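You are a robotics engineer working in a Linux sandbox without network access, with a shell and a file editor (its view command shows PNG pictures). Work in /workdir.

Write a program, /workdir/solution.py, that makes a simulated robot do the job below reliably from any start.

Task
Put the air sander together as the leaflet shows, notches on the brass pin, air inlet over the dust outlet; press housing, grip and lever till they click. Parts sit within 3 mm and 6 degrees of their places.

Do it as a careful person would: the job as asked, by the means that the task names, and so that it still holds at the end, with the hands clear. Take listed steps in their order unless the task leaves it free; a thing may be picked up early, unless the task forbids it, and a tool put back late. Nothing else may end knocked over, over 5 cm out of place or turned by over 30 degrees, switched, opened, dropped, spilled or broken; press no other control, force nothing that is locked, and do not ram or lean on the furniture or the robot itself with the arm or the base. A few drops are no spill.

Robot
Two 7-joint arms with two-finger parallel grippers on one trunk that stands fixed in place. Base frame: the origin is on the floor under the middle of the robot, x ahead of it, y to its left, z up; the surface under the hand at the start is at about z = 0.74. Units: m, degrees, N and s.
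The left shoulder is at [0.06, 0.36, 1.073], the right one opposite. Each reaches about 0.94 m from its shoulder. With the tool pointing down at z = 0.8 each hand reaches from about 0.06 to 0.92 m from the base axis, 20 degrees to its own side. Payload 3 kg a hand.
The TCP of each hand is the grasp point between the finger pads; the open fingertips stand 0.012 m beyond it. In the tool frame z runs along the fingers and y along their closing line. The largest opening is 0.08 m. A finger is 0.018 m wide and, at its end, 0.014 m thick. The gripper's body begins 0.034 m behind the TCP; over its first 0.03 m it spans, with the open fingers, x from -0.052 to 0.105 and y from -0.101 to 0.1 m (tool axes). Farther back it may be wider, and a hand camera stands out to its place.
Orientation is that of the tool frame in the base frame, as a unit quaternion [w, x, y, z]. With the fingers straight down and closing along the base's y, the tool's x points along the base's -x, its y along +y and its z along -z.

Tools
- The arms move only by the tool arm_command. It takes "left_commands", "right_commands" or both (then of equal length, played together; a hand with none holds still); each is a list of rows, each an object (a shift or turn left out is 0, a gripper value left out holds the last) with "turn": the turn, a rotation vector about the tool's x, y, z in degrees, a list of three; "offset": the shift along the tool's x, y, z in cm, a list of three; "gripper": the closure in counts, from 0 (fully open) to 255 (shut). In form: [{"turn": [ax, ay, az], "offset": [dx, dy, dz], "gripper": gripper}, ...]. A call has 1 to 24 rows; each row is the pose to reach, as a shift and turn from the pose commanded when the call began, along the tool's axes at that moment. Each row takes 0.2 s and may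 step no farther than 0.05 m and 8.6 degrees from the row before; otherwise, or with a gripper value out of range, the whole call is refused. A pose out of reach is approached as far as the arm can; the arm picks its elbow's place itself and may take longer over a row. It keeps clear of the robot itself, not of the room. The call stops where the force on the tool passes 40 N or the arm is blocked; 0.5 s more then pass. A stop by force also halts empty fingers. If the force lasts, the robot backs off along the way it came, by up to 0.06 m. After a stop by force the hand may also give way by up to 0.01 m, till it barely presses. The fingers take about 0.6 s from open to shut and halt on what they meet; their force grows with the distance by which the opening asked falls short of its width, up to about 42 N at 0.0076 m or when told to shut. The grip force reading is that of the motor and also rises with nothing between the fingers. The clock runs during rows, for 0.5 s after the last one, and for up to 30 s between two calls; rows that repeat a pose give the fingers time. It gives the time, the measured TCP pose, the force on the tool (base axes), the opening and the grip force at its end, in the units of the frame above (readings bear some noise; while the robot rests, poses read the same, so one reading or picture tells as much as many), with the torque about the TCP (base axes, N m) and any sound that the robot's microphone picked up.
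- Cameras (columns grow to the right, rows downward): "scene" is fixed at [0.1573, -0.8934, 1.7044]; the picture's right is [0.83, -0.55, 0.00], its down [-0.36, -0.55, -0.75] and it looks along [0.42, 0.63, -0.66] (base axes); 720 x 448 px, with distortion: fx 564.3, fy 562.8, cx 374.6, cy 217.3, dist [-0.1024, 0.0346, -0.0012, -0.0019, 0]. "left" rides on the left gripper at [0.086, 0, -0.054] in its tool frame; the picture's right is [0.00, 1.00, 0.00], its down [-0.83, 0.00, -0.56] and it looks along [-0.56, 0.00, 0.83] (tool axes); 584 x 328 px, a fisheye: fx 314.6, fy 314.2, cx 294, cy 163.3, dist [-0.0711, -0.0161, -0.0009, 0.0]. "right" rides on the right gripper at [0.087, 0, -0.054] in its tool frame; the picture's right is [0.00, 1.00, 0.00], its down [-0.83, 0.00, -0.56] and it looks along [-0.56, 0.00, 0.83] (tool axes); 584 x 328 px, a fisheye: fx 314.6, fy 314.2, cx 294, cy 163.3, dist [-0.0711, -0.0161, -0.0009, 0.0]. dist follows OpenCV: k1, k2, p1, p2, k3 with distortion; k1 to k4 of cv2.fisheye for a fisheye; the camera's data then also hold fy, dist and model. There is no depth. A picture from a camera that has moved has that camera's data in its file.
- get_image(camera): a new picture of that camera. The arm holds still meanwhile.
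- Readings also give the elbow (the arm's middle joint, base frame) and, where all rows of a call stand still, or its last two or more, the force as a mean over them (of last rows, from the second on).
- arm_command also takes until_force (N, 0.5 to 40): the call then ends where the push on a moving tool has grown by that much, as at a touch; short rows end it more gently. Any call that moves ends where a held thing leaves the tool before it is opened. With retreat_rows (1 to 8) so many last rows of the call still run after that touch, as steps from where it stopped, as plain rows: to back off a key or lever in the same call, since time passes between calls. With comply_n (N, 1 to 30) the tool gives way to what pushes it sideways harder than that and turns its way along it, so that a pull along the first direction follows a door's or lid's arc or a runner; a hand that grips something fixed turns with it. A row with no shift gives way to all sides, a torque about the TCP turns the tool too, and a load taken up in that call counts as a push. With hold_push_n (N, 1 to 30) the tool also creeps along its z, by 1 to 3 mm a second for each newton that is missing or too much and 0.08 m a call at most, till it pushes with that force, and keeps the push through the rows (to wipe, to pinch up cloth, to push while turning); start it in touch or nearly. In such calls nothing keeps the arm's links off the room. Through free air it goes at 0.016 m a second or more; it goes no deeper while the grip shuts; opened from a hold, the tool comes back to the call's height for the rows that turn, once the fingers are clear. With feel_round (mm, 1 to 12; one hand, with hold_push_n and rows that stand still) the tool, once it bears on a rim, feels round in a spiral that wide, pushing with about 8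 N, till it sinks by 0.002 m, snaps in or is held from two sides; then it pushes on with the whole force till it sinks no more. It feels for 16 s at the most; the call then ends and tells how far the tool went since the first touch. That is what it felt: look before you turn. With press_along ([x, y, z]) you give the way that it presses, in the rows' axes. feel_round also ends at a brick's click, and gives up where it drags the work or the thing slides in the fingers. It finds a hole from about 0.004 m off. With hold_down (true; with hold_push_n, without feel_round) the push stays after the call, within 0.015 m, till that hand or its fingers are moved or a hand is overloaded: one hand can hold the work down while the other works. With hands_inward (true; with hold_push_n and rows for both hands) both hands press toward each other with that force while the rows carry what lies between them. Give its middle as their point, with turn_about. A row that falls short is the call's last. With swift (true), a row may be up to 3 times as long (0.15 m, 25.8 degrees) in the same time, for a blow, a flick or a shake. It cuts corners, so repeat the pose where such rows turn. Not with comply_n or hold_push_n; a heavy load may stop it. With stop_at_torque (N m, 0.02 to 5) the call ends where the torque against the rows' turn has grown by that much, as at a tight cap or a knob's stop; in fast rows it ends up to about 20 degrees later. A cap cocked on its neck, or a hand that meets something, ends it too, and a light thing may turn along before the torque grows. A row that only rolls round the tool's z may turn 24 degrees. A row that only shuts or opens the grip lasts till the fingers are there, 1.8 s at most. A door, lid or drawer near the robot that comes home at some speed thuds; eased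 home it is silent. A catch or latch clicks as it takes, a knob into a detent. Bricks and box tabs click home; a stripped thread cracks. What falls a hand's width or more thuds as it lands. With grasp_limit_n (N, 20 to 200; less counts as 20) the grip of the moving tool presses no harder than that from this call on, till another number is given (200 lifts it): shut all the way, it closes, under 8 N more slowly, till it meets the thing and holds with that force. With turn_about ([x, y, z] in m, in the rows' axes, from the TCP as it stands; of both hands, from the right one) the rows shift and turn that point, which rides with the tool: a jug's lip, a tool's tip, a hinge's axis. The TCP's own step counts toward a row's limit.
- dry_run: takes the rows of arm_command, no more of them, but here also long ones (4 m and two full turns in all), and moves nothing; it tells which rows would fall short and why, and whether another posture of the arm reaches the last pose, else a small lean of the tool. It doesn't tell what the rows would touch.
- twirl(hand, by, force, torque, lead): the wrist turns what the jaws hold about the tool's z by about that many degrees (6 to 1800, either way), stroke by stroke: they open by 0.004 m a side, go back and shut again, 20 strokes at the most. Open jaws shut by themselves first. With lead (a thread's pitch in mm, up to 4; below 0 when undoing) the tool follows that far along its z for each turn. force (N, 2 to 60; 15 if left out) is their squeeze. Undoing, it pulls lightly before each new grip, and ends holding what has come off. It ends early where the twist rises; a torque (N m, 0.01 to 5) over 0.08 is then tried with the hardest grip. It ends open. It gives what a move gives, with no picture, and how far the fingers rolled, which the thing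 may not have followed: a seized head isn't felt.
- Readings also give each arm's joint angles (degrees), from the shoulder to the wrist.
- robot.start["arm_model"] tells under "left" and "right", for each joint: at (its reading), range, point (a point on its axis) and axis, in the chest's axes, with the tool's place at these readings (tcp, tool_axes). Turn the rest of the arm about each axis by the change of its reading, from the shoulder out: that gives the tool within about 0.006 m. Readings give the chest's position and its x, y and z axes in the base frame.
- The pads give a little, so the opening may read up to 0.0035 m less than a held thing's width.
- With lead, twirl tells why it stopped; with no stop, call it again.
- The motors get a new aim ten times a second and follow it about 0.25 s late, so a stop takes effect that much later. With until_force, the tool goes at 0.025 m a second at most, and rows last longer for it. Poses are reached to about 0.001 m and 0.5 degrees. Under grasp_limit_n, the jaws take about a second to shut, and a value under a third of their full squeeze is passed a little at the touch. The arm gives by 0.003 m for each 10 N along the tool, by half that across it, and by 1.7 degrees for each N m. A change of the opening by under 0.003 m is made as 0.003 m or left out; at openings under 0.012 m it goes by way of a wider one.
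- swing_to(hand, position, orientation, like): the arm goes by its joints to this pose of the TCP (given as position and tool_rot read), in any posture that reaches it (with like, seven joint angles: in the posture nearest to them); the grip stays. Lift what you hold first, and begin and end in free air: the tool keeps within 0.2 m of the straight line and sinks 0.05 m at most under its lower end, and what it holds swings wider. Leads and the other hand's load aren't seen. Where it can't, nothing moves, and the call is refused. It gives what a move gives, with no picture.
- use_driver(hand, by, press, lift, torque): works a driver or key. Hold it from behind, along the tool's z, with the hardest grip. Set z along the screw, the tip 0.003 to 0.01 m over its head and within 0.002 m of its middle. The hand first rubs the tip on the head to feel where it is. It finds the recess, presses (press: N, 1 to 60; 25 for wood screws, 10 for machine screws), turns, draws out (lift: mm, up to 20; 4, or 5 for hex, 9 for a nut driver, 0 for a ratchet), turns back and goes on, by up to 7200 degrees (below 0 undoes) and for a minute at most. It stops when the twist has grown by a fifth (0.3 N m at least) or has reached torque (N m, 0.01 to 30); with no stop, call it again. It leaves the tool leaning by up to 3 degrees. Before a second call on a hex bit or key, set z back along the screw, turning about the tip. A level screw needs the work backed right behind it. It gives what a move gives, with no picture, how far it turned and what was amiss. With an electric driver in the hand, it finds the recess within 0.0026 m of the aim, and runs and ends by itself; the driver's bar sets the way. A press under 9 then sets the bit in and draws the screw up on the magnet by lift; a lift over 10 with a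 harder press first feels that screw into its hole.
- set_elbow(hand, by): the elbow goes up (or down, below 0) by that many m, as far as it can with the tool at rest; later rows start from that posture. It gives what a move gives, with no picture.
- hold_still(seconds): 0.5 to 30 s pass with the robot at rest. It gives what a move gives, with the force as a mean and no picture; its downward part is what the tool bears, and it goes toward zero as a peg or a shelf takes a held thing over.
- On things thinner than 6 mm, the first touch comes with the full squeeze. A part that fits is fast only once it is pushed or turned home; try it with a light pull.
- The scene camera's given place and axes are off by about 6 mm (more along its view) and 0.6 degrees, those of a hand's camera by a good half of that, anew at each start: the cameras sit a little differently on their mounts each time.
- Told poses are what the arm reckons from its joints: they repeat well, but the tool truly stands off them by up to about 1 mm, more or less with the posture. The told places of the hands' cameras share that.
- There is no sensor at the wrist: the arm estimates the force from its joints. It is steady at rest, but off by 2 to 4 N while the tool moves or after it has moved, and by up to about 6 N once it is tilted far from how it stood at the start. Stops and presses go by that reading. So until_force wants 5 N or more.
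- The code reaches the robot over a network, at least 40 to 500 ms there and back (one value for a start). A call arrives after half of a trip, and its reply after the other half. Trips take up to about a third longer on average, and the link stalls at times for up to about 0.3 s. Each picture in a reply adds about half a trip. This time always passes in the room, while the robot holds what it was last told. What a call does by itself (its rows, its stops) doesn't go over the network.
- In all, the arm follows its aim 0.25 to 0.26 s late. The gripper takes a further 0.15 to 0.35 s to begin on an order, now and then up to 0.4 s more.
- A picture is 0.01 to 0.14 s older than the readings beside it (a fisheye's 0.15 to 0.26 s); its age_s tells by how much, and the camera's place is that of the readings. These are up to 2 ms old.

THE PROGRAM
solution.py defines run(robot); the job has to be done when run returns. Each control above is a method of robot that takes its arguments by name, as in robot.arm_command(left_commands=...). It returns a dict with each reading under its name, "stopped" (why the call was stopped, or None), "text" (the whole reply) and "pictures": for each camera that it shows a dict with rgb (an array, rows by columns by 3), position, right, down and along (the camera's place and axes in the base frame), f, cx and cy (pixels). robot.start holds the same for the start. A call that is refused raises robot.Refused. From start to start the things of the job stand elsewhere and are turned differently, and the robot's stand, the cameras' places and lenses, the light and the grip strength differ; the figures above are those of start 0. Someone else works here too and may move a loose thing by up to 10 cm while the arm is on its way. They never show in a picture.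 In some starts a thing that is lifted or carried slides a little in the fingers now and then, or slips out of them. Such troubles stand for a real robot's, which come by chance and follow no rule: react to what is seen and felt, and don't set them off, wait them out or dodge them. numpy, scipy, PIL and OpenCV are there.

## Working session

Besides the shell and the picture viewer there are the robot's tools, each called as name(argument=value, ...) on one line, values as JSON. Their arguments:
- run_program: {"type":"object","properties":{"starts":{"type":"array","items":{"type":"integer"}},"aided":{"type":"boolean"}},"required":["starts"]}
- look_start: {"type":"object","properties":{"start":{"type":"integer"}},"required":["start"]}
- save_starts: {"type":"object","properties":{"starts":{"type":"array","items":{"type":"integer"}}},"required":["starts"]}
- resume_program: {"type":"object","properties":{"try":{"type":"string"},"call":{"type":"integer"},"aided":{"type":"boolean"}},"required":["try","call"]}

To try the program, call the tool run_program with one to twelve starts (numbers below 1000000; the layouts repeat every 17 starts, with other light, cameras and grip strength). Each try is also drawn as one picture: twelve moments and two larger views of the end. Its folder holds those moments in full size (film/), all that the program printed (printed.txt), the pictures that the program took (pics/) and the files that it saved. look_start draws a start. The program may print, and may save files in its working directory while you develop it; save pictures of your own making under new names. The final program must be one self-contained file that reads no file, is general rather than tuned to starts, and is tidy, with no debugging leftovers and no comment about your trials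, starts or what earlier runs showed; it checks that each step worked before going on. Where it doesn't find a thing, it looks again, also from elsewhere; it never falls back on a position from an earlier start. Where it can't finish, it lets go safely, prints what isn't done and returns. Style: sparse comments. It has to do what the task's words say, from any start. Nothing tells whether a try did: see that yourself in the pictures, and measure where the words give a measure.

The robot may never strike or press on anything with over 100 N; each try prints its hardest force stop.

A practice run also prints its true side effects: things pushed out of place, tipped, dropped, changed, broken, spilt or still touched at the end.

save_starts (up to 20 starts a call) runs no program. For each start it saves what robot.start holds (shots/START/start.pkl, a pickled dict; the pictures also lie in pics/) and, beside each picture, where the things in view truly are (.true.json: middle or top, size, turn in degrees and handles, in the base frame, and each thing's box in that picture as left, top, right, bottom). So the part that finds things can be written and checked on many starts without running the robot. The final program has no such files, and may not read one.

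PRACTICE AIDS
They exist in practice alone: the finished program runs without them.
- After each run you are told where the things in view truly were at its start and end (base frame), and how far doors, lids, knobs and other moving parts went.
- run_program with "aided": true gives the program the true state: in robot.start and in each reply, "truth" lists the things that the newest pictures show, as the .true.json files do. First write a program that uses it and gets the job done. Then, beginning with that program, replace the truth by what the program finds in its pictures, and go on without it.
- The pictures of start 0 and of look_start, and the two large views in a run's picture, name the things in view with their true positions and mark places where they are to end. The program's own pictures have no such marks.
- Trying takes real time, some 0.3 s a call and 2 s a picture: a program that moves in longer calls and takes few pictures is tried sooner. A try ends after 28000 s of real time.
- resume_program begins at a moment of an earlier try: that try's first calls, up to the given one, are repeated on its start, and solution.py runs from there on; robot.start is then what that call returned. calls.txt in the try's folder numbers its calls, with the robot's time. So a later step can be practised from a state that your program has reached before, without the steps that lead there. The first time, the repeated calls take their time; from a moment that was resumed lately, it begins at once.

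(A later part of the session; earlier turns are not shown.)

```bash
cd /workdir/dev; cat m1_geom.py m2_view.py m3_parts.py
```

```text
"""Assembles the air sander in the leaflet's order, guided by the two hand cameras."""
import itertools
import math
import re
from collections import namedtuple
from functools import partial

import cv2
import numpy as np
from scipy import ndimage
from scipy.spatial import ConvexHull
from scipy.spatial.transform import Rotation

MM = 0.001
HANDS = ('left', 'right')
UP = np.array([0.0, 0.0, 1.0])


class Trouble(Exception):
    """A step did not work as planned."""


class Missing(Trouble):
    """A part is nowhere to be seen."""


class Dropped(Trouble):
    def __init__(self, kind, place):
        super().__init__(f'the {kind} has slipped out of the fingers')
        self.kind = kind
        self.place = place


# ---------------------------------------------------------------- poses (4 x 4 matrices)

def wrap(angle, period=360.0):
    return (angle + period / 2) % period - period / 2


def frame(rotation, position=(0, 0, 0)):
    pose = np.eye(4)
    pose[:3, :3] = rotation
    pose[:3, 3] = position
    return pose


def shift(x=0.0, y=0.0, z=0.0):
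    return frame(np.eye(3), (x, y, z))


def turn(yaw=0.0, pitch=0.0, roll=0.0):
    return frame(Rotation.from_euler('ZYX', [yaw, pitch, roll], degrees=True).as_matrix())


def nudge(six):
    return frame(Rotation.from_rotvec(six[3:6]).as_matrix(), six[:3])


def inverse(pose):
    return frame(pose[:3, :3].T, -pose[:3, :3].T @ pose[:3, 3])


def carry(pose, points):
    return np.asarray(points) @ pose[:3, :3].T + pose[:3, 3]


def place_of(pose):
    return pose[:3, 3].copy()


def heading(pose):
    return math.degrees(math.atan2(pose[1, 0] - pose[0, 1], pose[0, 0] + pose[1, 1]))


def lean(pose):
    return math.degrees(math.acos(np.clip(pose[2, 2], -1, 1)))


def angle_between(a, b):
    return math.degrees(Rotation.from_matrix(a[:3, :3].T @ b[:3, :3]).magnitude())


def apart(a, b):
    return float(np.linalg.norm(a[:2, 3] - b[:2, 3]))


def unit(vectors):
    return vectors / (np.linalg.norm(vectors, axis=-1, keepdims=True) + 1e-12)


# A hand's frame is its tool frame flipped by DOWN: z points up the fingers, x away from the camera.
DOWN = frame(np.diag([-1.0, 1.0, -1.0]))


def ring(radius, z, count=48, x=0.0):
    """A level circle given in mm, as points in m."""
    a = np.arange(count) * 2 * np.pi / count
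    return np.stack([x + radius * np.cos(a), radius * np.sin(a), np.full(count, z)], 1) * MM


def lathe(*profile):
    return np.vstack([ring(radius, z) for radius, z in profile])


def block(xs, ys, zs):
    return np.array([[x, y, z] for x in xs for y in ys for z in zs]) * MM


def pipe(radius, start, end, count=24):
    start, end = np.array(start, float), np.array(end, float)
    axis = unit(end - start)
    u = unit(np.cross([0, 1, 0], axis))
    a = np.arange(count)[:, None] * 2 * np.pi / count
    rim = radius * (np.cos(a) * u + np.sin(a) * np.cross(axis, u))
    return np.vstack([start + rim, end + rim]) * MM


# ---------------------------------------------------------------- pictures

MOUNT = DOWN @ shift(0.0865, 0, -0.054) @ turn(90, 0, -34.2)
MAT = np.array([98.0, 142.0, 114.0])


def finger_solids(opening):
    """Convex pieces of both fingers in the hand's frame."""
    solids = []
    for side in (-1, 1):
        inner = opening / 2 / MM
        tip = block((-9, 9), side * (inner + np.array([0, 16])), (8, -12))
        root = block((-11, 11), side * (inner + np.array([14, 36])), (34,))
        solids += [tip, np.vstack([tip[0::2], root])]
    return solids


def colour_classes(image):
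    soft = cv2.GaussianBlur(image, (0, 0), 0.7) + 8
    red, blue = np.log(soft[..., 0] / soft[..., 1]), np.log(soft[..., 2] / soft[..., 1])
    light = soft.mean(2) - 8
    classes = {
        'mat': (np.abs(red + 0.37) < 0.16) & (np.abs(blue + 0.23) < 0.13) & (light > 52),
        'yellow': (blue < -0.6) & (np.abs(red - 0.2) < 0.35) & (light > 42),
        'black': (light < 45) & (red > -0.2) & (blue > -0.15),
        'shade': (light < 48) & (red < -0.2) & (blue < -0.03),
        'grey': (np.abs(red) < 0.18) & (np.abs(blue) < 0.14) & (light > 45),
        'rim': (np.abs(red) < 0.26) & (np.abs(blue) < 0.16) & (light > 28),
        'cream': (np.abs(red - 0.04) < 0.17) & (blue < -0.04) & (blue > -0.35) & (light > 130),
        'white': (np.abs(red) < 0.2) & (np.abs(blue) < 0.18) & (light > 115),
        'wood': (np.abs(red - 0.25) < 0.17) & (np.abs(blue + 0.38) < 0.2) & (light > 50),
        'red': (red > 0.45) & (light > 25),
        'teal': (red < -0.66) & (np.abs(blue - 0.04) < 0.2),
        'blue': (red < -0.2) & (blue > 0.28),
    }
    return dict(classes, ground=classes['mat'] | classes['blue'], dull=classes['shade'] | classes['rim'],
                plain=~classes['white'] & ~classes['wood'])


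class View:
    """A hand camera's picture, colour-balanced on the bench mat."""

    def __init__(self, picture, tcp, opening, mounting):
        self.lens = picture
        self.mounting = mounting
        self.opening = opening
        axes = np.stack([picture['right'], picture['down'], picture['along']], 1)
        self.hand = frame(Rotation.from_matrix(axes).as_matrix() @ MOUNT[:3, :3].T, tcp)
        image = np.asarray(picture['rgb'], np.float32)
        r, g, b = cv2.blur(image, (5, 5))[::4, ::4].reshape(-1, 3).T
        mat = (g > 1.2 * r) & (g < 2.1 * r) & (g > 1.02 * b) & (g > 45)
        if mat.sum() > 200:
            image = image * (MAT / [np.median(c[mat]) for c in (r, g, b)]).astype(np.float32)
        self.image = image
        self.colours = colour_classes(image)
        self.clear = self.unhidden([carry(self.hand, s) for s in finger_solids(opening)])

    @property
    def camera(self):
        return self.hand @ MOUNT @ nudge(self.mounting)

    def pixels(self, rays):
        lens = self.lens
        radius = np.hypot(rays[..., 0], rays[..., 1]) + 1e-12
        angle = np.minimum(np.arctan2(radius, rays[..., 2]), 1.35)
        bent = angle * np.polyval([*lens['dist'][3::-1], 1.0], angle ** 2) / radius
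        return np.stack([lens['f'] * bent * rays[..., 0] + lens['cx'],
                         lens['fy'] * bent * rays[..., 1] + lens['cy']], -1)

    def project(self, points):
        return self.pixels(carry(inverse(self.camera), points))

    def unhidden(self, solids, within=None):
        """Mask of the pixels that none of these convex solids covers."""
        height, width = self.image.shape[:2]
        if within is None:
            rows, columns = np.mgrid[:height, :width]
            lit = np.hypot(columns - self.lens['cx'], rows - self.lens['cy']) < 0.92 * self.lens['f']
            within = np.pad(lit[3:-3, 3:-3], 3)
        covered = np.zeros((height, width), np.uint8)
        for solid in solids:
            hull = cv2.convexHull(np.round(self.project(solid)).astype(np.int32))
            cv2.fillConvexPoly(covered, hull, 1)
        return within & (cv2.dilate(covered, np.ones((5, 5), np.uint8)) == 0)

    def share(self, colour, points, hidden=()):
        """The share of these points that show a colour; not a number where most of them are out of sight."""
        pixels = self.project(points)
        seen = in_mask(self.unhidden(hidden, self.clear), pixels)
        return in_mask(self.colours[colour], pixels)[seen].mean() if seen.mean() > 0.6 else math.nan


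def sample(image, pixels, how=cv2.INTER_LINEAR):
    grid = pixels.reshape(-1, pixels.shape[-2], 2).astype(np.float32)
    values = cv2.remap(image, grid[..., 0], grid[..., 1], how)
    return values.reshape(pixels.shape[:-1] + image.shape[2:])


def in_mask(mask, pixels):
    return sample(mask.astype(np.uint8), pixels, cv2.INTER_NEAREST) > 0


# ---------------------------------------------------------------- model edges
# An edge sample is a row: point, tangent, outward direction, and a cue. The cue weighs
# red, green and blue so that it drops from the inside of the edge to the outside;
# its last entry is 1 where only the hue counts.

GREY = (1.0, -2.0, 1.0, 1)
RED = (0.5, -0.3, -0.2, 1)
YELLOW = (0.5, 0.0, -0.5, 1)
TEAL = (-0.7, -0.2, 0.9, 1)
BLUE = (-0.2, -0.8, 1.0, 1)
BRIGHT = (0.3, 0.4, 0.3, 0)
DARK = (-0.3, -0.4, -0.3, 0)
CREAM = (0.6, 0.2, 0.0, 0)
NOT_YELLOW = (-0.6, -0.4, 0.0, 0)
STEEL = (1.2, -0.9, 0.8, 0)
PALE = (0.0, 0.5, 0.4, 0)


def cue_value(colours, cues):
    level = 100 / (colours.mean(-1) + 25)
    return (colours * cues[..., :3]).sum(-1) * np.where(cues[..., 3] > 0, level, 1)


def edge_rows(points, tangents, outward, cue):
    return np.hstack([points, *(np.broadcast_to(a, (len(points), np.shape(a)[-1])) for a in (tangents, outward, cue))])


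def circle_edge(radius, z, cue, x=0.0, inward=False, count=72):
    outward = ring(1 / MM, 0, count)
    return edge_rows(ring(radius, z, count, x), np.cross(UP, outward), -outward if inward else outward, cue)


def line_edge(start, end, outward, cue, count):
    start, end = np.array(start) * MM, np.array(end) * MM
    points = start + (np.arange(count)[:, None] + 0.5) / count * (end - start)
    return edge_rows(points, unit(end - start), np.array(outward, float), cue)


def moved(pose, edges):
    rotation = pose[:3, :3].T
    return np.hstack([carry(pose, edges[:, :3]), edges[:, 3:6] @ rotation, edges[:, 6:9] @ rotation, edges[:, 9:]])


def placed(shape, pose):
    """A shape that lies in this pose within the frame."""
    return lambda eye: moved(pose, shape(carry(inverse(pose), eye)))


def outline(solids, eye, cue, spacing=1.5):
    """The silhouette of a union of convex solids, seen from the eye."""
    ahead = unit(np.vstack(solids).mean(0) - eye)
    across = unit(np.cross(ahead, [0.3, 0.5, 0.1]))
    axes = np.stack([across, np.cross(ahead, across)], 1)

    def flat(points):
        return (points - eye) @ axes / ((points - eye) @ ahead)[:, None]

    hulls = []
    for solid in solids:
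        corners = solid[cv2.convexHull((flat(solid) * 1000).astype(np.float32), returnPoints=False)[:, 0]]
        side = unit(np.roll(flat(corners), -1, 0) - flat(corners))
        hulls.append((corners, flat(corners), np.stack([side[:, 1], -side[:, 0]], 1)))
    rows = []
    for index, (corners, _, normals) in enumerate(hulls):
        sides = np.roll(corners, -1, 0) - corners
        counts = np.maximum(1, np.round(np.linalg.norm(sides, axis=1) / (spacing * MM))).astype(int)
        which = np.repeat(np.arange(len(corners)), counts)
        along = np.concatenate([(np.arange(n) + 0.5) / n for n in counts])
        points = corners[which] + along[:, None] * sides[which]
        keep = np.ones(len(points), bool)
        for other, (_, flat_corners, other_normals) in enumerate(hulls):
            if other != index:
                beyond = flat(points) + 0.008 * normals[which]
                keep &= ((beyond[:, None] - flat_corners) * other_normals).sum(2).max(1) > 0
        rows.append(edge_rows(points, unit(sides[which]), normals[which] @ axes.T, cue)[keep])
    return np.vstack(rows)


# ---------------------------------------------------------------- fitting a model to pictures

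def lay_over(view, shape, pose, clear):
    """The model's visible edge samples with their pixels and pixel normals."""
    to_camera = inverse(view.camera) @ pose
    edges = shape(place_of(inverse(to_camera)))
    seen = moved(to_camera, edges)
    pixels = view.pixels(seen[:, :3])
    tangents = unit(view.pixels(seen[:, :3] + 1e-4 * seen[:, 3:6]) - pixels)
    normals = np.stack([tangents[:, 1], -tangents[:, 0]], 1)
    normals *= np.sign(((view.pixels(seen[:, :3] + 1e-4 * seen[:, 6:9]) - pixels) * normals).sum(1))[:, None]
    keep = in_mask(clear, pixels) if len(pixels) else np.zeros(0, bool)
    return edges[keep], pixels[keep], normals[keep]


def trace(view, edges, pixels, normals, reach):
    """Finds each sample's edge along its normal; gives the found pixels and their weights."""
    steps = np.arange(-reach - 4, reach + 4.1, 0.5)
    line = pixels[:, None] + steps[:, None] * normals[:, None]
    tangents = normals[:, None, ::-1] * [1, -1]
    colours = sum(sample(view.image, line + k * tangents, cv2.INTER_CUBIC) for k in (-1.2, 0, 1.2)) / 3
    colours = np.maximum(colours, 0)

    def drop(values):
        return -2 * ndimage.gaussian_filter1d(values, 1.7, axis=1, order=1)

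    rows = np.arange(len(pixels))
    cued = drop(cue_value(colours, edges[:, None, 9:]))
    best = 8 + (cued * (1 - 0.4 * (steps / reach) ** 2))[:, 8:-8].argmax(1)
    weights = np.clip((cued[rows, best] - 1.5) / 6, 0, 1)
    # The edge itself lies where the two sides' colours mix fastest.
    smooth = ndimage.uniform_filter1d(colours, 3, axis=1)
    mixing = drop((colours * unit(smooth[rows, best - 5] - smooth[rows, best + 5])[:, None]).sum(2))
    for _ in range(3):
        here = mixing[rows, best]
        best = best + (mixing[rows, best + 1] > here) - (mixing[rows, best - 1] > here)
    before, peak, after = (mixing[rows, best + k] for k in (-1, 0, 1))
    offset = steps[best] + 0.25 * np.clip((before - after) / np.minimum(before - 2 * peak + after, -1e-6), -2, 2)
    return pixels + offset[:, None] * normals, weights


def solve(misses, start, sigma, weights, scale, rounds=4):
    """Robust Gauss-Newton on pixel misses, with a Gaussian pull of each parameter toward zero."""
    x = np.array(start, float)
    free = np.flatnonzero(sigma)
    pull = 1.0 / np.asarray(sigma, float)[free] ** 2
    for _ in range(rounds):
        miss = misses(x)
        slopes = np.stack([(misses(x + 1e-5 * np.eye(len(x))[k]) - miss) / 1e-5 for k in free], 1)
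        weight = 0.25 * weights / (1 + (miss / scale) ** 2)
        normal = slopes.T @ (slopes * weight[:, None]) + np.diag(pull)
        x[free] -= np.linalg.solve(normal, slopes.T @ (weight * miss) + pull * x[free])
    return x


def fit(shape, pose, views, sigma, reaches=(8, 5, 3, 2, 2), hidden=(), held=False):
    """Refines a pose (in the hand's frame if held); gives it and the share of its edges that are seen.

    sigma: how far it may be off along (mm) and about (degrees) its own axes; 0 fixes a value.
    """
    sigma = np.concatenate([np.array(sigma[:3]) * MM, np.radians(sigma[3:])])
    masks = [view.unhidden(hidden, view.clear) if len(hidden) else view.clear for view in views]
    anchors = [view.hand if held else np.eye(4) for view in views]
    x = np.zeros(6)
    for reach in reaches:
        marks = []
        for view, mask, anchor in zip(views, masks, anchors):
            edges, pixels, normals = lay_over(view, shape, anchor @ pose @ nudge(x), mask)
            if len(edges):
                marks.append((view, inverse(view.camera) @ anchor @ pose, edges[:, :3], normals,
                              *trace(view, edges, pixels, normals, reach)))
        if sum(len(mark[2]) for mark in marks) < 12:
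            return pose, 0.0

        def misses(x):
            return np.concatenate([((view.pixels(carry(to_camera @ nudge(x), points)) - found) * normals).sum(1)
                                   for view, to_camera, points, normals, found, _ in marks])

        weights = np.concatenate([mark[5] for mark in marks])
        x = solve(misses, x, sigma, weights, max(0.5, reach / 4))
    return pose @ nudge(x), float(np.mean((weights > 0.25) & (np.abs(misses(x)) < 1.2)))


def learn_edges(view, shape, held):
    """A held part's edges in the hand's frame, each set to where it shows in this view."""
    pose = view.hand @ held
    edges, pixels, normals = lay_over(view, shape, pose, view.clear)
    found, weights = trace(view, edges, pixels, normals, 2)
    off = ((found - pixels) * normals).sum(1)
    rate = ((view.project(carry(pose, edges[:, :3] + MM * edges[:, 6:9])) - pixels) * normals).sum(1)
    edges[:, :3] += (off / np.maximum(rate, 0.3) * MM)[:, None] * edges[:, 6:9]
    return moved(held, edges[(weights > 0.4) & (np.abs(off) < 2) & (rate > 0.3)])


def contrast(view, shape, pose, shifts=((0, 0, 0),), hidden=()):
    """How well the model's edges show when the pose is shifted by each of these (base axes)."""
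    mask = view.unhidden(hidden, view.clear) if len(hidden) else view.clear
    edges, _, normals = lay_over(view, shape, pose, mask)
    if len(edges) < 3:
        return np.zeros(len(shifts))
    pixels = view.project(carry(pose, edges[:, :3]) + np.asarray(shifts, float)[:, None])
    inside, outside = (cue_value(sample(view.image, pixels + k * normals), edges[:, 9:]) for k in (-1.5, 1.5))
    return np.tanh((inside - outside) / 25).mean(1)


def sweep(view, shape, pose, span, yaws=(0,), step=1.0, hidden=()):
    """The best of all poses within span mm of this one, turned by any of these yaws."""
    steps = np.arange(-span, span + step / 2, step) * MM
    shifts = np.array([[x, y, 0] for x in steps for y in steps])
    turned = [frame((turn(yaw) @ pose)[:3, :3], place_of(pose)) for yaw in yaws]
    scores = np.array([contrast(view, shape, candidate, shifts, hidden) for candidate in turned])
    which, where = np.unravel_index(scores.argmax(), scores.shape)
    return shift(*shifts[where]) @ turned[which]


# ---------------------------------------------------------------- the parts
# Sizes are in mm. A part's frame has its origin on its axis at its underside; x points
# away from the notch, along the dust outlet or air inlet, and to the lever's plug end.

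HEIGHTS = {'base': 40, 'plate': 10, 'rotor': 25.5, 'cylinder': 26, 'vane': 25, 'bearing': 9, 'housing': 65,
           'grip': 18, 'lever': 22.2, 'stand': 14.7}
PIN_TOP = 85.5
SHAFT_TOP = 97.0
SLOT_YAWS = (0, 72, -72, 144, -144)
POCKET_XS = (0, -40, 40, -80, 80)
POCKETS = [shift(x * MM, 0, 6.3 * MM) for x in POCKET_XS]

OUTLET = pipe(10.3, (40, 0, 27.6), (85.9, 0, 27.6))
PIN = lathe((1.6, 42), (1.6, PIN_TOP - 3), (0.4, PIN_TOP)) - (22 * MM, 0, 0)
SHAFT = lathe((4.2, 40), (4.2, SHAFT_TOP))
NIPPLE = pipe(6, (60, 0, 39), (86, 0, 39))


def lever_slab(z, inset=0.0):
    ends = ((-62 + inset, 12.9 - inset), (7.8 - inset, 10.2 - inset))
    return np.array([[x, side * half, z] for x, half in ends for side in (-1, 1)]) * MM


SOLIDS = {
    'base': [lathe((62.5, 0), (55, 13), (45, 28), (33, 40)), OUTLET, SHAFT, PIN],
    'plate': [lathe((24, 0), (24, 10))],
    'rotor': [lathe((17, 0), (17, 25.5))],
    'cylinder': [lathe((24, 0), (24, 26))],
    'vane': [block((-4.9, 4.9), (-1.4, 1.4), (0, 25))],
    'bearing': [lathe((12, 0), (12, 9))],
    'housing': [lathe((28.5, 0), (28.5, 53)), lathe((25.7, 50), (25.7, 61), (23.2, 65)),
                block((25, 62.3), (-13.1, 13.1), (28.6, 48)), block((38.2, 60.4), (-12, 12), (45, 68)), NIPPLE],
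    'grip': [lathe((29.5, 1), (29.5, 12), (28.5, 14.4), (25, 18))],
    'lever': [np.vstack([lever_slab(13.8), lever_slab(19.3), lever_slab(22.2, 2.7)]),
              block((-7.1, 7.1), (-8, 8), (0, 16))],
    'stand': [block(np.linspace(-101, 101, 41), np.linspace(-23.5, 23.5, 9), (0, 6)),
              *(block(x + np.linspace(-9.5, 9.5, 5), (-6, 0, 6), (6, 10, 14.7)) for x in POCKET_XS)],
}

# Only the faces of these parts have a colour of their own; their sides mirror the mat.
FACES = {'plate': ring(23.9, 9.5), 'bearing': ring(10.2, 9)}


def near_side(edges, eye, slack=0.2):
    towards = eye - edges[:, :3]
    return edges[(towards * edges[:, 6:9]).sum(1) > -slack * towards[:, 2]]


def outlet_edges(eye):
    outlet = outline([OUTLET], eye, DARK)
    return outlet[outlet[:, 0] > 68 * MM]


def pointer_edges(eye):
    return np.vstack([outlet_edges(eye), outline([PIN], eye, YELLOW, spacing=3)])


def base_edges(eye):
    skirt = np.vstack([circle_edge(62.5, 1.8, YELLOW, count=120), circle_edge(54.85, 12.3, NOT_YELLOW, count=120)])
    return np.vstack([near_side(skirt[skirt[:, 6] < 0.85], eye), outlet_edges(eye)])


def bare_base_edges(eye):
    return np.vstack([base_edges(eye), circle_edge(23.55, 40, BRIGHT)])


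def notch_edges(z):
    return np.vstack([line_edge((-23.3, side * 2.4, z), (-20.2, side * 2.4, z), (0, -side, 0), STEEL, 4)
                      for side in (-1, 1)] + [line_edge((-19.7, -1.6, z), (-19.7, 1.6, z), (-1, 0, 0), STEEL, 3)])


def rim_edges(z):
    rim = circle_edge(23.9, z, GREY)
    return rim[rim[:, 6] > -0.985]


def plate_edges(eye):
    return np.vstack([rim_edges(9.3), notch_edges(10), circle_edge(11.4, 10, DARK, count=24)])


def cylinder_edges(eye):
    return np.vstack([rim_edges(25.5), notch_edges(26), circle_edge(19.6, 25.5, STEEL, x=1.9, inward=True)])


def slot_edges(z=25.5):
    sides = np.vstack([line_edge((7.8, side * 1.75, z), (16, side * 1.75, z), (0, -side, 0), CREAM, 7)
                       for side in (-1, 1)])
    return np.vstack([moved(turn(yaw), sides) for yaw in SLOT_YAWS])


def rotor_edges(eye):
    rim = circle_edge(17, 25.5, CREAM, count=60)
    return np.vstack([rim[np.abs(wrap(np.arange(60) * 6.0, 72)) > 10], slot_edges()])


def bearing_edges(eye):
    return np.vstack([circle_edge(10.2, 9, RED, count=36), circle_edge(6.75, 9, RED, inward=True, count=24)])


def vane_edges(eye, above=19):
    """The top of a standing vane; its short edges count more, as only they fix it lengthwise."""
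    edges = outline([block((-4.7, 4.7), (-1.4, 1.4), (0, 25))], eye, RED, spacing=1.0)
    if abs(eye[0]) > abs(eye[1]):
        end = math.copysign(1, eye[0])
        edges = np.vstack([edges, line_edge((4.7 * end, -1.2, 25), (4.7 * end, 1.2, 25), (end, 0, 0), CREAM, 3)])
    edges = edges[edges[:, 2] > above * MM]
    return np.repeat(edges, 1 + 2 * (np.abs(edges[:, 4]) > 0.9), axis=0)


def vane_tip_edges(eye):
    """The lower end of a vane that hangs edge-on below the fingers."""
    end = math.copysign(4.4, eye[0])
    sides = [line_edge((end, side * 1.4, 1.2), (end, side * 1.4, 9), (0, side, 0), RED, 10) for side in (-1, 1)]
    return np.vstack([*sides, line_edge((end, -1, 0.5), (end, 1, 0.5), (0, 0, -1), RED, 8)])


def socket_edges():
    corners = [(41.8, -8.4), (56.8, -8.4), (56.8, 8.4), (41.8, 8.4)]
    inward = [(0, 1, 0), (-1, 0, 0), (0, -1, 0), (1, 0, 0)]
    return np.vstack([line_edge((*corners[k], 68), (*corners[k - 3], 68), inward[k], PALE, 10)[1:-1]
                      for k in range(4)])


def housing_edges(eye):
    edges = outline(SOLIDS['housing'], eye, TEAL)
    return np.vstack([edges[edges[:, 0] < 62.5 * MM], socket_edges()])


def grip_edges(eye):
    return outline(SOLIDS['grip'], eye, DARK)


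def lever_edges(eye):
    return outline(SOLIDS['lever'], eye, RED)


def stand_edges(eye):
    return outline(SOLIDS['stand'][:1], eye, BLUE, spacing=3)


def held_edges(kind, eye):
    """The edges that show while a part hangs in the fingers."""
    edges = EDGES[kind](eye)
    if kind in ('plate', 'rotor', 'cylinder', 'bearing'):
        sides = outline(SOLIDS[kind], eye, CREAM if kind == 'rotor' else DARK)
        edges = np.vstack([edges, sides[sides[:, 2] < (HEIGHTS[kind] - 2) * MM]])
    return edges


def fitted_edges(kind, first, eye):
    """The edges that show once a part is on the sander."""
    edges = EDGES[kind](eye)
    if first:
        edges[edges[:, 12] > 0, 9:] = STEEL
    return edges


def silhouette(kind, eye):
    """The edges that show however a part lies."""
    cue = {'vane': RED, 'lever': RED, 'housing': TEAL, 'rotor': CREAM}.get(kind, DARK)
    edges = outline(SOLIDS[kind][:4], eye, cue, spacing=1.0 if kind == 'vane' else 2.0)
    if kind in FACES:
        face = circle_edge(23.9, 9.3, GREY) if kind == 'plate' else bearing_edges(eye)
        edges = np.vstack([face, edges[edges[:, 2] < 2 * MM]])
    return edges


EDGES = {'base': base_edges, 'plate': plate_edges, 'rotor': rotor_edges, 'cylinder': cylinder_edges,
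         'vane': vane_edges, 'bearing': bearing_edges, 'housing': housing_edges, 'grip': grip_edges,
         'lever': lever_edges, 'stand': stand_edges}
```

```bash
cd /workdir/dev; cat m4_find.py
```

```text
# ---------------------------------------------------------------- finding things on the bench

TABLE = 0.74
CELL = 2 * MM
COUNTS = {'base': 1, 'plate': 2, 'rotor': 1, 'cylinder': 1, 'vane': 5, 'bearing': 1, 'housing': 1, 'grip': 1, 'lever': 1}
RESTING = {'lever': shift(z=2.2 * MM) @ turn(0, -14)}
COLOURS = {'plate': 'grey', 'rotor': 'cream', 'cylinder': 'dull', 'vane': 'red', 'bearing': 'red', 'housing': 'teal',
           'grip': 'black', 'lever': 'red'}

# Colour, inner and outer radius, height, and the least share of that ring that shows the colour.
TEMPLATES = {
    'base': [('yellow', 55, 63, 7, 0.25), ('black', 36, 50, 25, 0.5), ('mat', 68, 78, 0, 0.3)],
    'plate': [('grey', 12, 22, 9, 0.7), ('mat', 31, 37, 7, 0.45)],
    'rotor': [('cream', 6, 16, 25, 0.4), ('mat', 24, 30, 25, 0.4)],
    'cylinder': [('shade', 0, 17, 25, 0.5), ('rim', 20, 24, 25, 0.2), ('mat', 31, 37, 25, 0.4)],
    'bearing': [('red', 6, 11, 9, 0.25), ('mat', 18, 25, 7, 0.55)],
    'housing': [('teal', 0, 23, 65, 0.75), ('teal', 0, 28, 50, 0.7), ('teal', 0, 27, 7, 0.6), ('mat', 36, 44, 25, 0.25)],
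    'grip': [('black', 0, 28, 15, 0.75), ('mat', 36, 42, 9, 0.45)],
    'lever': [('red', 0, 11, 15, 0.7), ('mat', 42, 50, 9, 0.4)],
}
STAND_TEMPLATE = [('blue', 0, 20, 7, 0.6), ('mat', 34, 42, 7, 0.15)]

# Patches of colour that hint at a part which lies in some other way.
HINTS = {
    'plate': [('grey', 0, 18, 9, 0.55), ('ground', 30, 40, 9, 0.25)],
    'rotor': [('cream', 0, 10, 15, 0.5), ('ground', 26, 34, 15, 0.25)],
    'cylinder': [('dull', 0, 14, 25, 0.7), ('ground', 32, 40, 25, 0.25)],
    'vane': [('red', 0, 4, 7, 0.3), ('plain', 20, 28, 7, 0.65)],
    'bearing': [('red', 0, 11, 9, 0.1), ('plain', 20, 28, 7, 0.65)],
    'housing': [('teal', 0, 24, 25, 0.7), ('ground', 45, 55, 25, 0.2)],
    'grip': [('black', 0, 20, 9, 0.75), ('ground', 36, 44, 9, 0.25)],
    'lever': [('red', 0, 8, 9, 0.6), ('plain', 42, 50, 9, 0.65)],
}


class Plan:
    """A view's colours seen straight from above, on level planes."""

    def __init__(self, view, xs, ys, hidden=()):
        self.view = view
        self.grid = np.stack(np.meshgrid(xs, ys, indexing='ij'), -1)
        self.classes = dict(view.colours, clear=view.unhidden(hidden, view.clear))
        self.planes = {}

    def layer(self, name, z):
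        if z not in self.planes:
            self.planes[z] = self.view.project(np.dstack([self.grid, np.full(self.grid.shape[:2], TABLE + z * MM)]))
        return in_mask(self.classes[name] & self.classes['clear'], self.planes[z])

    def share(self, name, inner, outer, z):
        steps = np.arange(-(outer // 2), outer // 2 + 1) * CELL / MM
        radius = np.hypot(steps[:, None], steps)
        kernel = ((radius >= inner) & (radius <= outer)).astype(np.float32)
        hits, seen = (cv2.filter2D(self.layer(n, z).astype(np.float32), -1, kernel / kernel.sum(),
                                   borderType=cv2.BORDER_CONSTANT) for n in (name, 'clear'))
        return hits / np.maximum(seen, 0.7)

    def peaks(self, template):
        shares = [self.share(*row[:4]) for row in template]
        score = np.mean(shares, 0) * np.all([s >= row[4] for s, row in zip(shares, template)], 0)
        found = []
        while score.max() > 0 and len(found) < 8:
            at = np.unravel_index(score.argmax(), score.shape)
            found.append(self.grid[at])
            score[np.linalg.norm(self.grid - self.grid[at], axis=2) < 28 * MM] = 0
        return found

    def blob(self, name, z, near):
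        """Middle, heading and length (mm) of the patch of this colour that is nearest to a point."""
        labels, _ = ndimage.label(ndimage.binary_closing(self.layer(name, z), iterations=2))
        distance = np.where(labels > 0, np.linalg.norm(self.grid - near, axis=2), np.inf)
        points = self.grid[labels == labels.flat[distance.argmin()]]
        middle, (length, width), yaw = cv2.minAreaRect((points / MM).astype(np.float32))
        return np.array(middle) * MM, yaw + 90 * (width > length), max(length, width)


def on_table(kind, xy, yaw=0.0):
    return shift(*xy, TABLE) @ turn(yaw) @ RESTING.get(kind, np.eye(4))


def askew(kind, pose):
    return lean(pose @ inverse(RESTING.get(kind, np.eye(4)))) > 8


def solids_of(kind, pose):
    return [carry(pose, solid) for solid in SOLIDS[kind]]


def middle_of(kind):
    return shift(-27 * MM, 0, 16 * MM) if kind == 'lever' else shift(z=HEIGHTS[kind] / 2 * MM)


def turned_over(kind):
    return shift(z=HEIGHTS[kind] * MM) @ turn(0, 0, 180)


def lowest(kind, pose):
    return min(solid[:, 2].min() for solid in solids_of(kind, pose))


def plan_of(view, hidden=()):
    eye = place_of(view.camera)
    middle = eye[:2] + 0.6 * (eye[2] - TABLE) * view.hand[:2, 0]
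    span = np.arange(-1, 1, CELL / (0.1 + eye[2] - TABLE)) * (0.1 + eye[2] - TABLE)
    return Plan(view, middle[0] + span, middle[1] + span, hidden)


def trust_in(view, pose, share):
    return share * min(1.0, 0.3 / np.linalg.norm(place_of(pose) - place_of(view.camera))) ** 2


def find_notch(view, pose, top, hidden=()):
    """Turns a plate's or the cylinder's pose to its notch; also tells how plainly the notch shows."""
    pixels = view.project(carry(pose, np.stack([ring(radius, top, 180) for radius in (21, 22, 23)])))
    seen = in_mask(view.unhidden(hidden, view.clear), pixels).all(0)
    steel = np.log(np.maximum(sample(view.image, pixels) @ STEEL[:3], 0).mean(0) + 15)
    inside = ndimage.uniform_filter1d(steel, 5, mode='wrap')
    dip = np.minimum(np.roll(inside, 7), np.roll(inside, -7)) - inside
    dip[~ndimage.minimum_filter1d(seen, 15, mode='wrap')] = 0
    best = dip.argmax()
    rival = dip[np.abs(wrap(2.0 * (np.arange(180) - best))) > 20].max()
    return pose @ turn(2 * best + 180), float(dip[best] - max(rival, 0))


def settle(kind, pose, view, span=4.0, any_yaw=False, hidden=()):
    """Fits a part that may have slid and turned on what it rests on; gives its pose and the share of its edges seen."""
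    spot = shift(*place_of(pose))
    rest = inverse(spot) @ pose
    shape = placed(partial(silhouette, kind) if askew(kind, pose) else EDGES[kind], rest)
    yaws = {'base': range(0, 360, 8), 'housing': range(0, 360, 8), 'rotor': range(0, 72, 6)}.get(kind, (0,))
    spot = sweep(view, shape, spot, span, yaws if any_yaw else (0,), 0.75 if kind == 'vane' else max(1.0, span / 4), hidden)
    sigma = (4, 4, 0, 0, 0, {'vane': 2, 'grip': 0, 'bearing': 0}.get(kind, 6))
    spot, share = fit(shape, spot, [view], sigma, (4, 3, 2), hidden)
    if any_yaw and kind in ('plate', 'cylinder'):
        pose, _ = find_notch(view, spot @ rest, HEIGHTS[kind], hidden)
        spot, share = fit(shape, pose @ inverse(rest), [view], sigma, (3, 2), hidden)
    return spot @ rest, share


def vane_foot(pose, view):
    """An upright pose at the foot of a vane whose top is known; it may lean in its pocket."""
    top = shift(z=25 * MM)
    leaning = max((pose @ top @ turn(0, 0, roll) @ inverse(top) for roll in range(-12, 13, 2)),
                  key=lambda guess: contrast(view, partial(vane_edges, above=9), guess)[0])
    return frame(pose[:3, :3], place_of(leaning))


def detect(view, kinds=tuple(TEMPLATES), hidden=()):
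    """All parts in a view that rest the right way up on the mat, as (kind, pose, trust)."""
    plan, found = plan_of(view, hidden), []
    for kind in kinds:
        for xy in plan.peaks(TEMPLATES[kind]):
            guesses = [on_table(kind, xy)]
            if kind == 'lever':
                xy, yaw, _ = plan.blob('red', 9, xy)
                guesses = [on_table(kind, xy, yaw + flip) @ shift(29 * MM, 0, -7 * MM) for flip in (0, 180)]
                guesses = [on_table(kind, guess[:2, 3], heading(guess)) for guess in guesses]
            fits = [settle(kind, guess, view, 8 if kind == 'lever' else 4, True, hidden) for guess in guesses]
            pose, share = max(fits, key=lambda entry: entry[1] + contrast(view, EDGES[kind], entry[0])[0])
            if share > 0.55:
                found.append((kind, pose, trust_in(view, pose, share)))
    return found


def find_stand(view, known=None, hidden=()):
    """The vane stand's pose and the trust in it; one of its ends has to show unless it is where it was known to be."""
    guesses = [] if known is None else [known]
    plan = plan_of(view)
    for xy in plan.peaks(STAND_TEMPLATE)[:1]:
        xy, yaw, length = plan.blob('blue', 7, xy)
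        yaw = yaw if known is None else heading(known) + wrap(yaw - heading(known), 180)
        guesses += [on_table('stand', xy, yaw) @ shift(end * (200 - length) / 2 * MM) for end in (-1, 1)]
    best = (None, 0.0)
    for guess in guesses:
        pose, share = fit(stand_edges, guess, [view], (5, 5, 0, 0, 0, 3), (10, 6, 3, 2), hidden)
        ends = [view.share('blue', carry(pose, block((x,), range(-18, 19, 4), (6,))), hidden) for x in (-95, 95, -110, 110)]
        ended = (ends[0] > 0.7 and ends[2] < 0.3) or (ends[1] > 0.7 and ends[3] < 0.3)
        if share > 0.7 and ended and not any(end < 0.3 for end in ends[:2]) and trust_in(view, pose, share) > best[1] + 0.03:
            best = (pose, trust_in(view, pose, share))
    return best


def pocket_fill(view, pocket, hidden=()):
    """How much of a vane shows above a pocket, from 0 to 1; not a number where it is out of sight."""
    points = block((-2.5, 0, 2.5), (0,), (12, 15, 19, 23))
    return np.max([view.share('red', carry(pocket @ turn(0, 0, roll), points), hidden) for roll in (-7, 0, 7)])


def in_slot(view, seat, hidden):
    """Whether a vane stands in this slot of the rotor."""
    middle, *flanks = (view.share('red', carry(seat, block(np.linspace(-3, 2.5, 12), (y,), (25,))), hidden)
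                       for y in (0, -4.5, 4.5))
    return middle > 0.75 and any(flank < 0.3 for flank in flanks)


def patches(kind, place, views, hidden):
    """The middle of the body of a part's colour that all views show near a place, and its pixels in each view."""
    masks = [ndimage.binary_fill_holes(view.colours[COLOURS[kind]]) & view.unhidden(hidden, view.clear) for view in views]
    grid = np.moveaxis(np.mgrid[-40:41, -40:41, 0:45], 0, -1) * CELL + (*place[:2], TABLE + MM)
    pixels = [view.project(grid) for view in views]
    labels, count = ndimage.label(np.all([in_mask(mask, at) for mask, at in zip(masks, pixels)], 0), np.ones((3, 3, 3)))
    if not count:
        return None, []
    bodies = [labels == label for label in 1 + np.argsort(-np.bincount(labels.ravel())[1:])[:6]]
    enough = ConvexHull(SOLIDS[kind][0]).volume / CELL ** 3
    body = max(bodies, key=lambda body: min(body.sum(), enough)
               / (1 + (np.linalg.norm(grid[body].mean(0) - place) / 0.04) ** 2))
    found = []
    for mask, at in zip(masks, pixels):
        labels, _ = ndimage.label(mask, np.ones((3, 3)))
        columns, rows = np.round(at[body]).astype(int).T
        found.append(np.argwhere(np.isin(labels, labels[rows, columns]) & mask)[:, ::-1])
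    return grid[body].mean(0), found


def rough_poses(corners, middle, views, found):
    """Poses at which these corners span the patches found: level ones on each side, then tilted ones."""
    ways = ring(1 / MM, 0, 16)[:, :2].T
    extents = np.array([(pixels @ ways).max(0) + 0.4 for pixels in found])

    def misses(points):
        return np.stack([(view.project(points) @ ways).max(-2) for view in views], -2) - extents

    sides = [turn(0, *tilt) for tilt in ((0, 0), (0, 180), (0, 90), (0, -90), (90, 0), (-90, 0))]
    groups = [(np.array([(turn(yaw) @ side)[:3, :3] for yaw in range(0, 360, 15)]), 0.0) for side in sides]
    groups += [(Rotation.random(150, random_state=seed).as_matrix(), 0.4) for seed in range(6)]
    for rotations, tilt in groups:
        first = misses(corners @ rotations.transpose(0, 2, 1) + middle)
        guesses = []
        for rotation in rotations[np.argsort(np.abs(first + np.roll(first, 8, 2)).sum((1, 2)))[:6]]:
            def off(x):
                return misses(carry(shift(*middle) @ nudge(x) @ frame(rotation), corners)).ravel()

            x = solve(off, np.zeros(6), [8 * MM] * 3 + [tilt, tilt, 0.4], 1.0, 4.0, 8)
            guesses.append((np.abs(off(x)).mean(), shift(*middle) @ nudge(x) @ frame(rotation)))
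        yield min(guesses, key=lambda entry: entry[0])[1], tilt > 0


def locate(kind, place, views, hidden=()):
    """Finds a part near a place however it lies, from two or more views; gives its pose and the share of its edges seen."""
    middle, found = patches(kind, place, views, hidden)
    if middle is None:
        return None, 0.0
    from_middle, fits = inverse(middle_of(kind)), []
    corners = carry(from_middle, FACES.get(kind, np.vstack(SOLIDS[kind][:4])))
    for pose, tilted in rough_poses(corners, middle, views, found):
        spot = shift(*place_of(pose))
        rest = inverse(spot) @ pose @ from_middle
        shape = placed(partial(silhouette, kind), rest)
        spot, _ = fit(shape, spot, views, (2, 2, 2, 6 * tilted, 6 * tilted, 6), (5, 3, 2, 2), hidden)
        share = np.mean([fit(shape, spot, [view], (0.5, 0.5, 0, 0, 0, 0), (2, 2), hidden)[1] for view in views])
        if lowest(kind, spot @ rest) > TABLE - 4 * MM:
            fits.append((share - 0.12 * tilted, spot @ rest, share))
    return max(fits, key=lambda entry: entry[0], default=(0, None, 0.0))[1:]


def merge(sightings):
    """One entry for each thing that was seen, the most trusted first."""
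    things = []
    for kind, pose, trust in sorted(sightings, key=lambda entry: -entry[2]):
        same = [thing for thing in things if thing[0] == kind and apart(thing[1], pose) < 22 * MM]
        if same:
            same[0][2] += trust
        else:
            things.append([kind, pose, trust])
    kept = []
    for kind, pose, trust in sorted(things, key=lambda entry: -entry[2]):
        if all(apart(pose, other) > 22 * MM for _, other, _ in kept):
            kept.append((kind, pose, trust))
    return kept


def furniture(views, hidden):
    """Points on top of whatever else stands on the bench, and spots of open mat."""
    step = 4 * MM
    plans = [Plan(view, np.arange(0.2, 1.2, step), np.arange(-0.7, 0.7, step), hidden) for view in views]
    mat, blue, white, wood, seen = (np.any([plan.layer(name, 0) for plan in plans], 0)
                                    for name in ('mat', 'blue', 'white', 'wood', 'clear'))
    taken = ndimage.binary_opening(seen & ~mat & (np.cumsum(mat, 0) > 5), iterations=2)
    labels, count = ndimage.label(ndimage.binary_opening(taken & ~ndimage.binary_closing(blue, iterations=3), iterations=2))
    tall = (labels > 0) & (np.bincount(labels.ravel())[labels] * step ** 2 > 0.006)
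    low = (labels > 0) & (ndimage.mean(wood, labels, range(count + 1))[labels] > 0.4)
    rows = np.arange(len(tall))[:, None]
    front = np.maximum.accumulate(np.where(tall, 0, rows), 0)
    columns = np.arange(tall.shape[1])
    # The leaflet leans back from its white lower edge; other tall things count as upright.
    paper = ndimage.maximum_filter(white, (5, 9))[np.minimum(front + 2, len(tall) - 1), columns]
    height = np.where(tall, np.where(paper, np.clip(1.9 * step * (rows - front - 1.5), 0.004, 0.27), 0.2), 0.016)
    keep = (tall | low) & (columns % 2 == 0) & ((rows - front < 40) & ((rows - front < 20) | (rows % 2 == 0)))
    open_mat = ndimage.binary_erosion(ndimage.binary_fill_holes(mat) & ~tall & ~low, np.ones((3, 3)), iterations=15)
    return np.dstack([plans[0].grid, TABLE + height])[keep], plans[0].grid[::6, ::6][open_mat[::6, ::6]]


def calibrate_camera(views, poses, base):
    """Sets the mounting that these views share so that they all show one base; gives it and the worst view's share."""
    mounting = views[0].mounting
    sigma = [4 * MM] * 3 + [math.radians(0.5)] * 3 + [10 * MM, 10 * MM, 4 * MM, 0, 0, 0.1]
    x = np.concatenate([mounting, np.zeros(6)])
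    for scales in ((20, 3, 0.5), (0.5,), (0.5,)):
        marks = []
        for view, pose in zip(views, poses):
            edges, pixels, normals = lay_over(view, bare_base_edges, pose, view.clear)
            marks.append((view, edges[:, :3], normals, *trace(view, edges, pixels, normals, 3)))

        def misses(x, join=np.concatenate):
            mounting[:] = x[:6]
            return join([((view.project(carry(base @ nudge(x[6:]), points)) - found) * normals).sum(1)
                         for view, points, normals, found, _ in marks])

        for scale in scales:
            x = solve(misses, x, sigma, np.concatenate([mark[4] for mark in marks]), scale)
        share = min(np.mean(np.abs(miss) < 1.5) for miss in misses(x, list))
        poses = [base @ nudge(x[6:])] * len(views)
    return poses[0], float(share)
```

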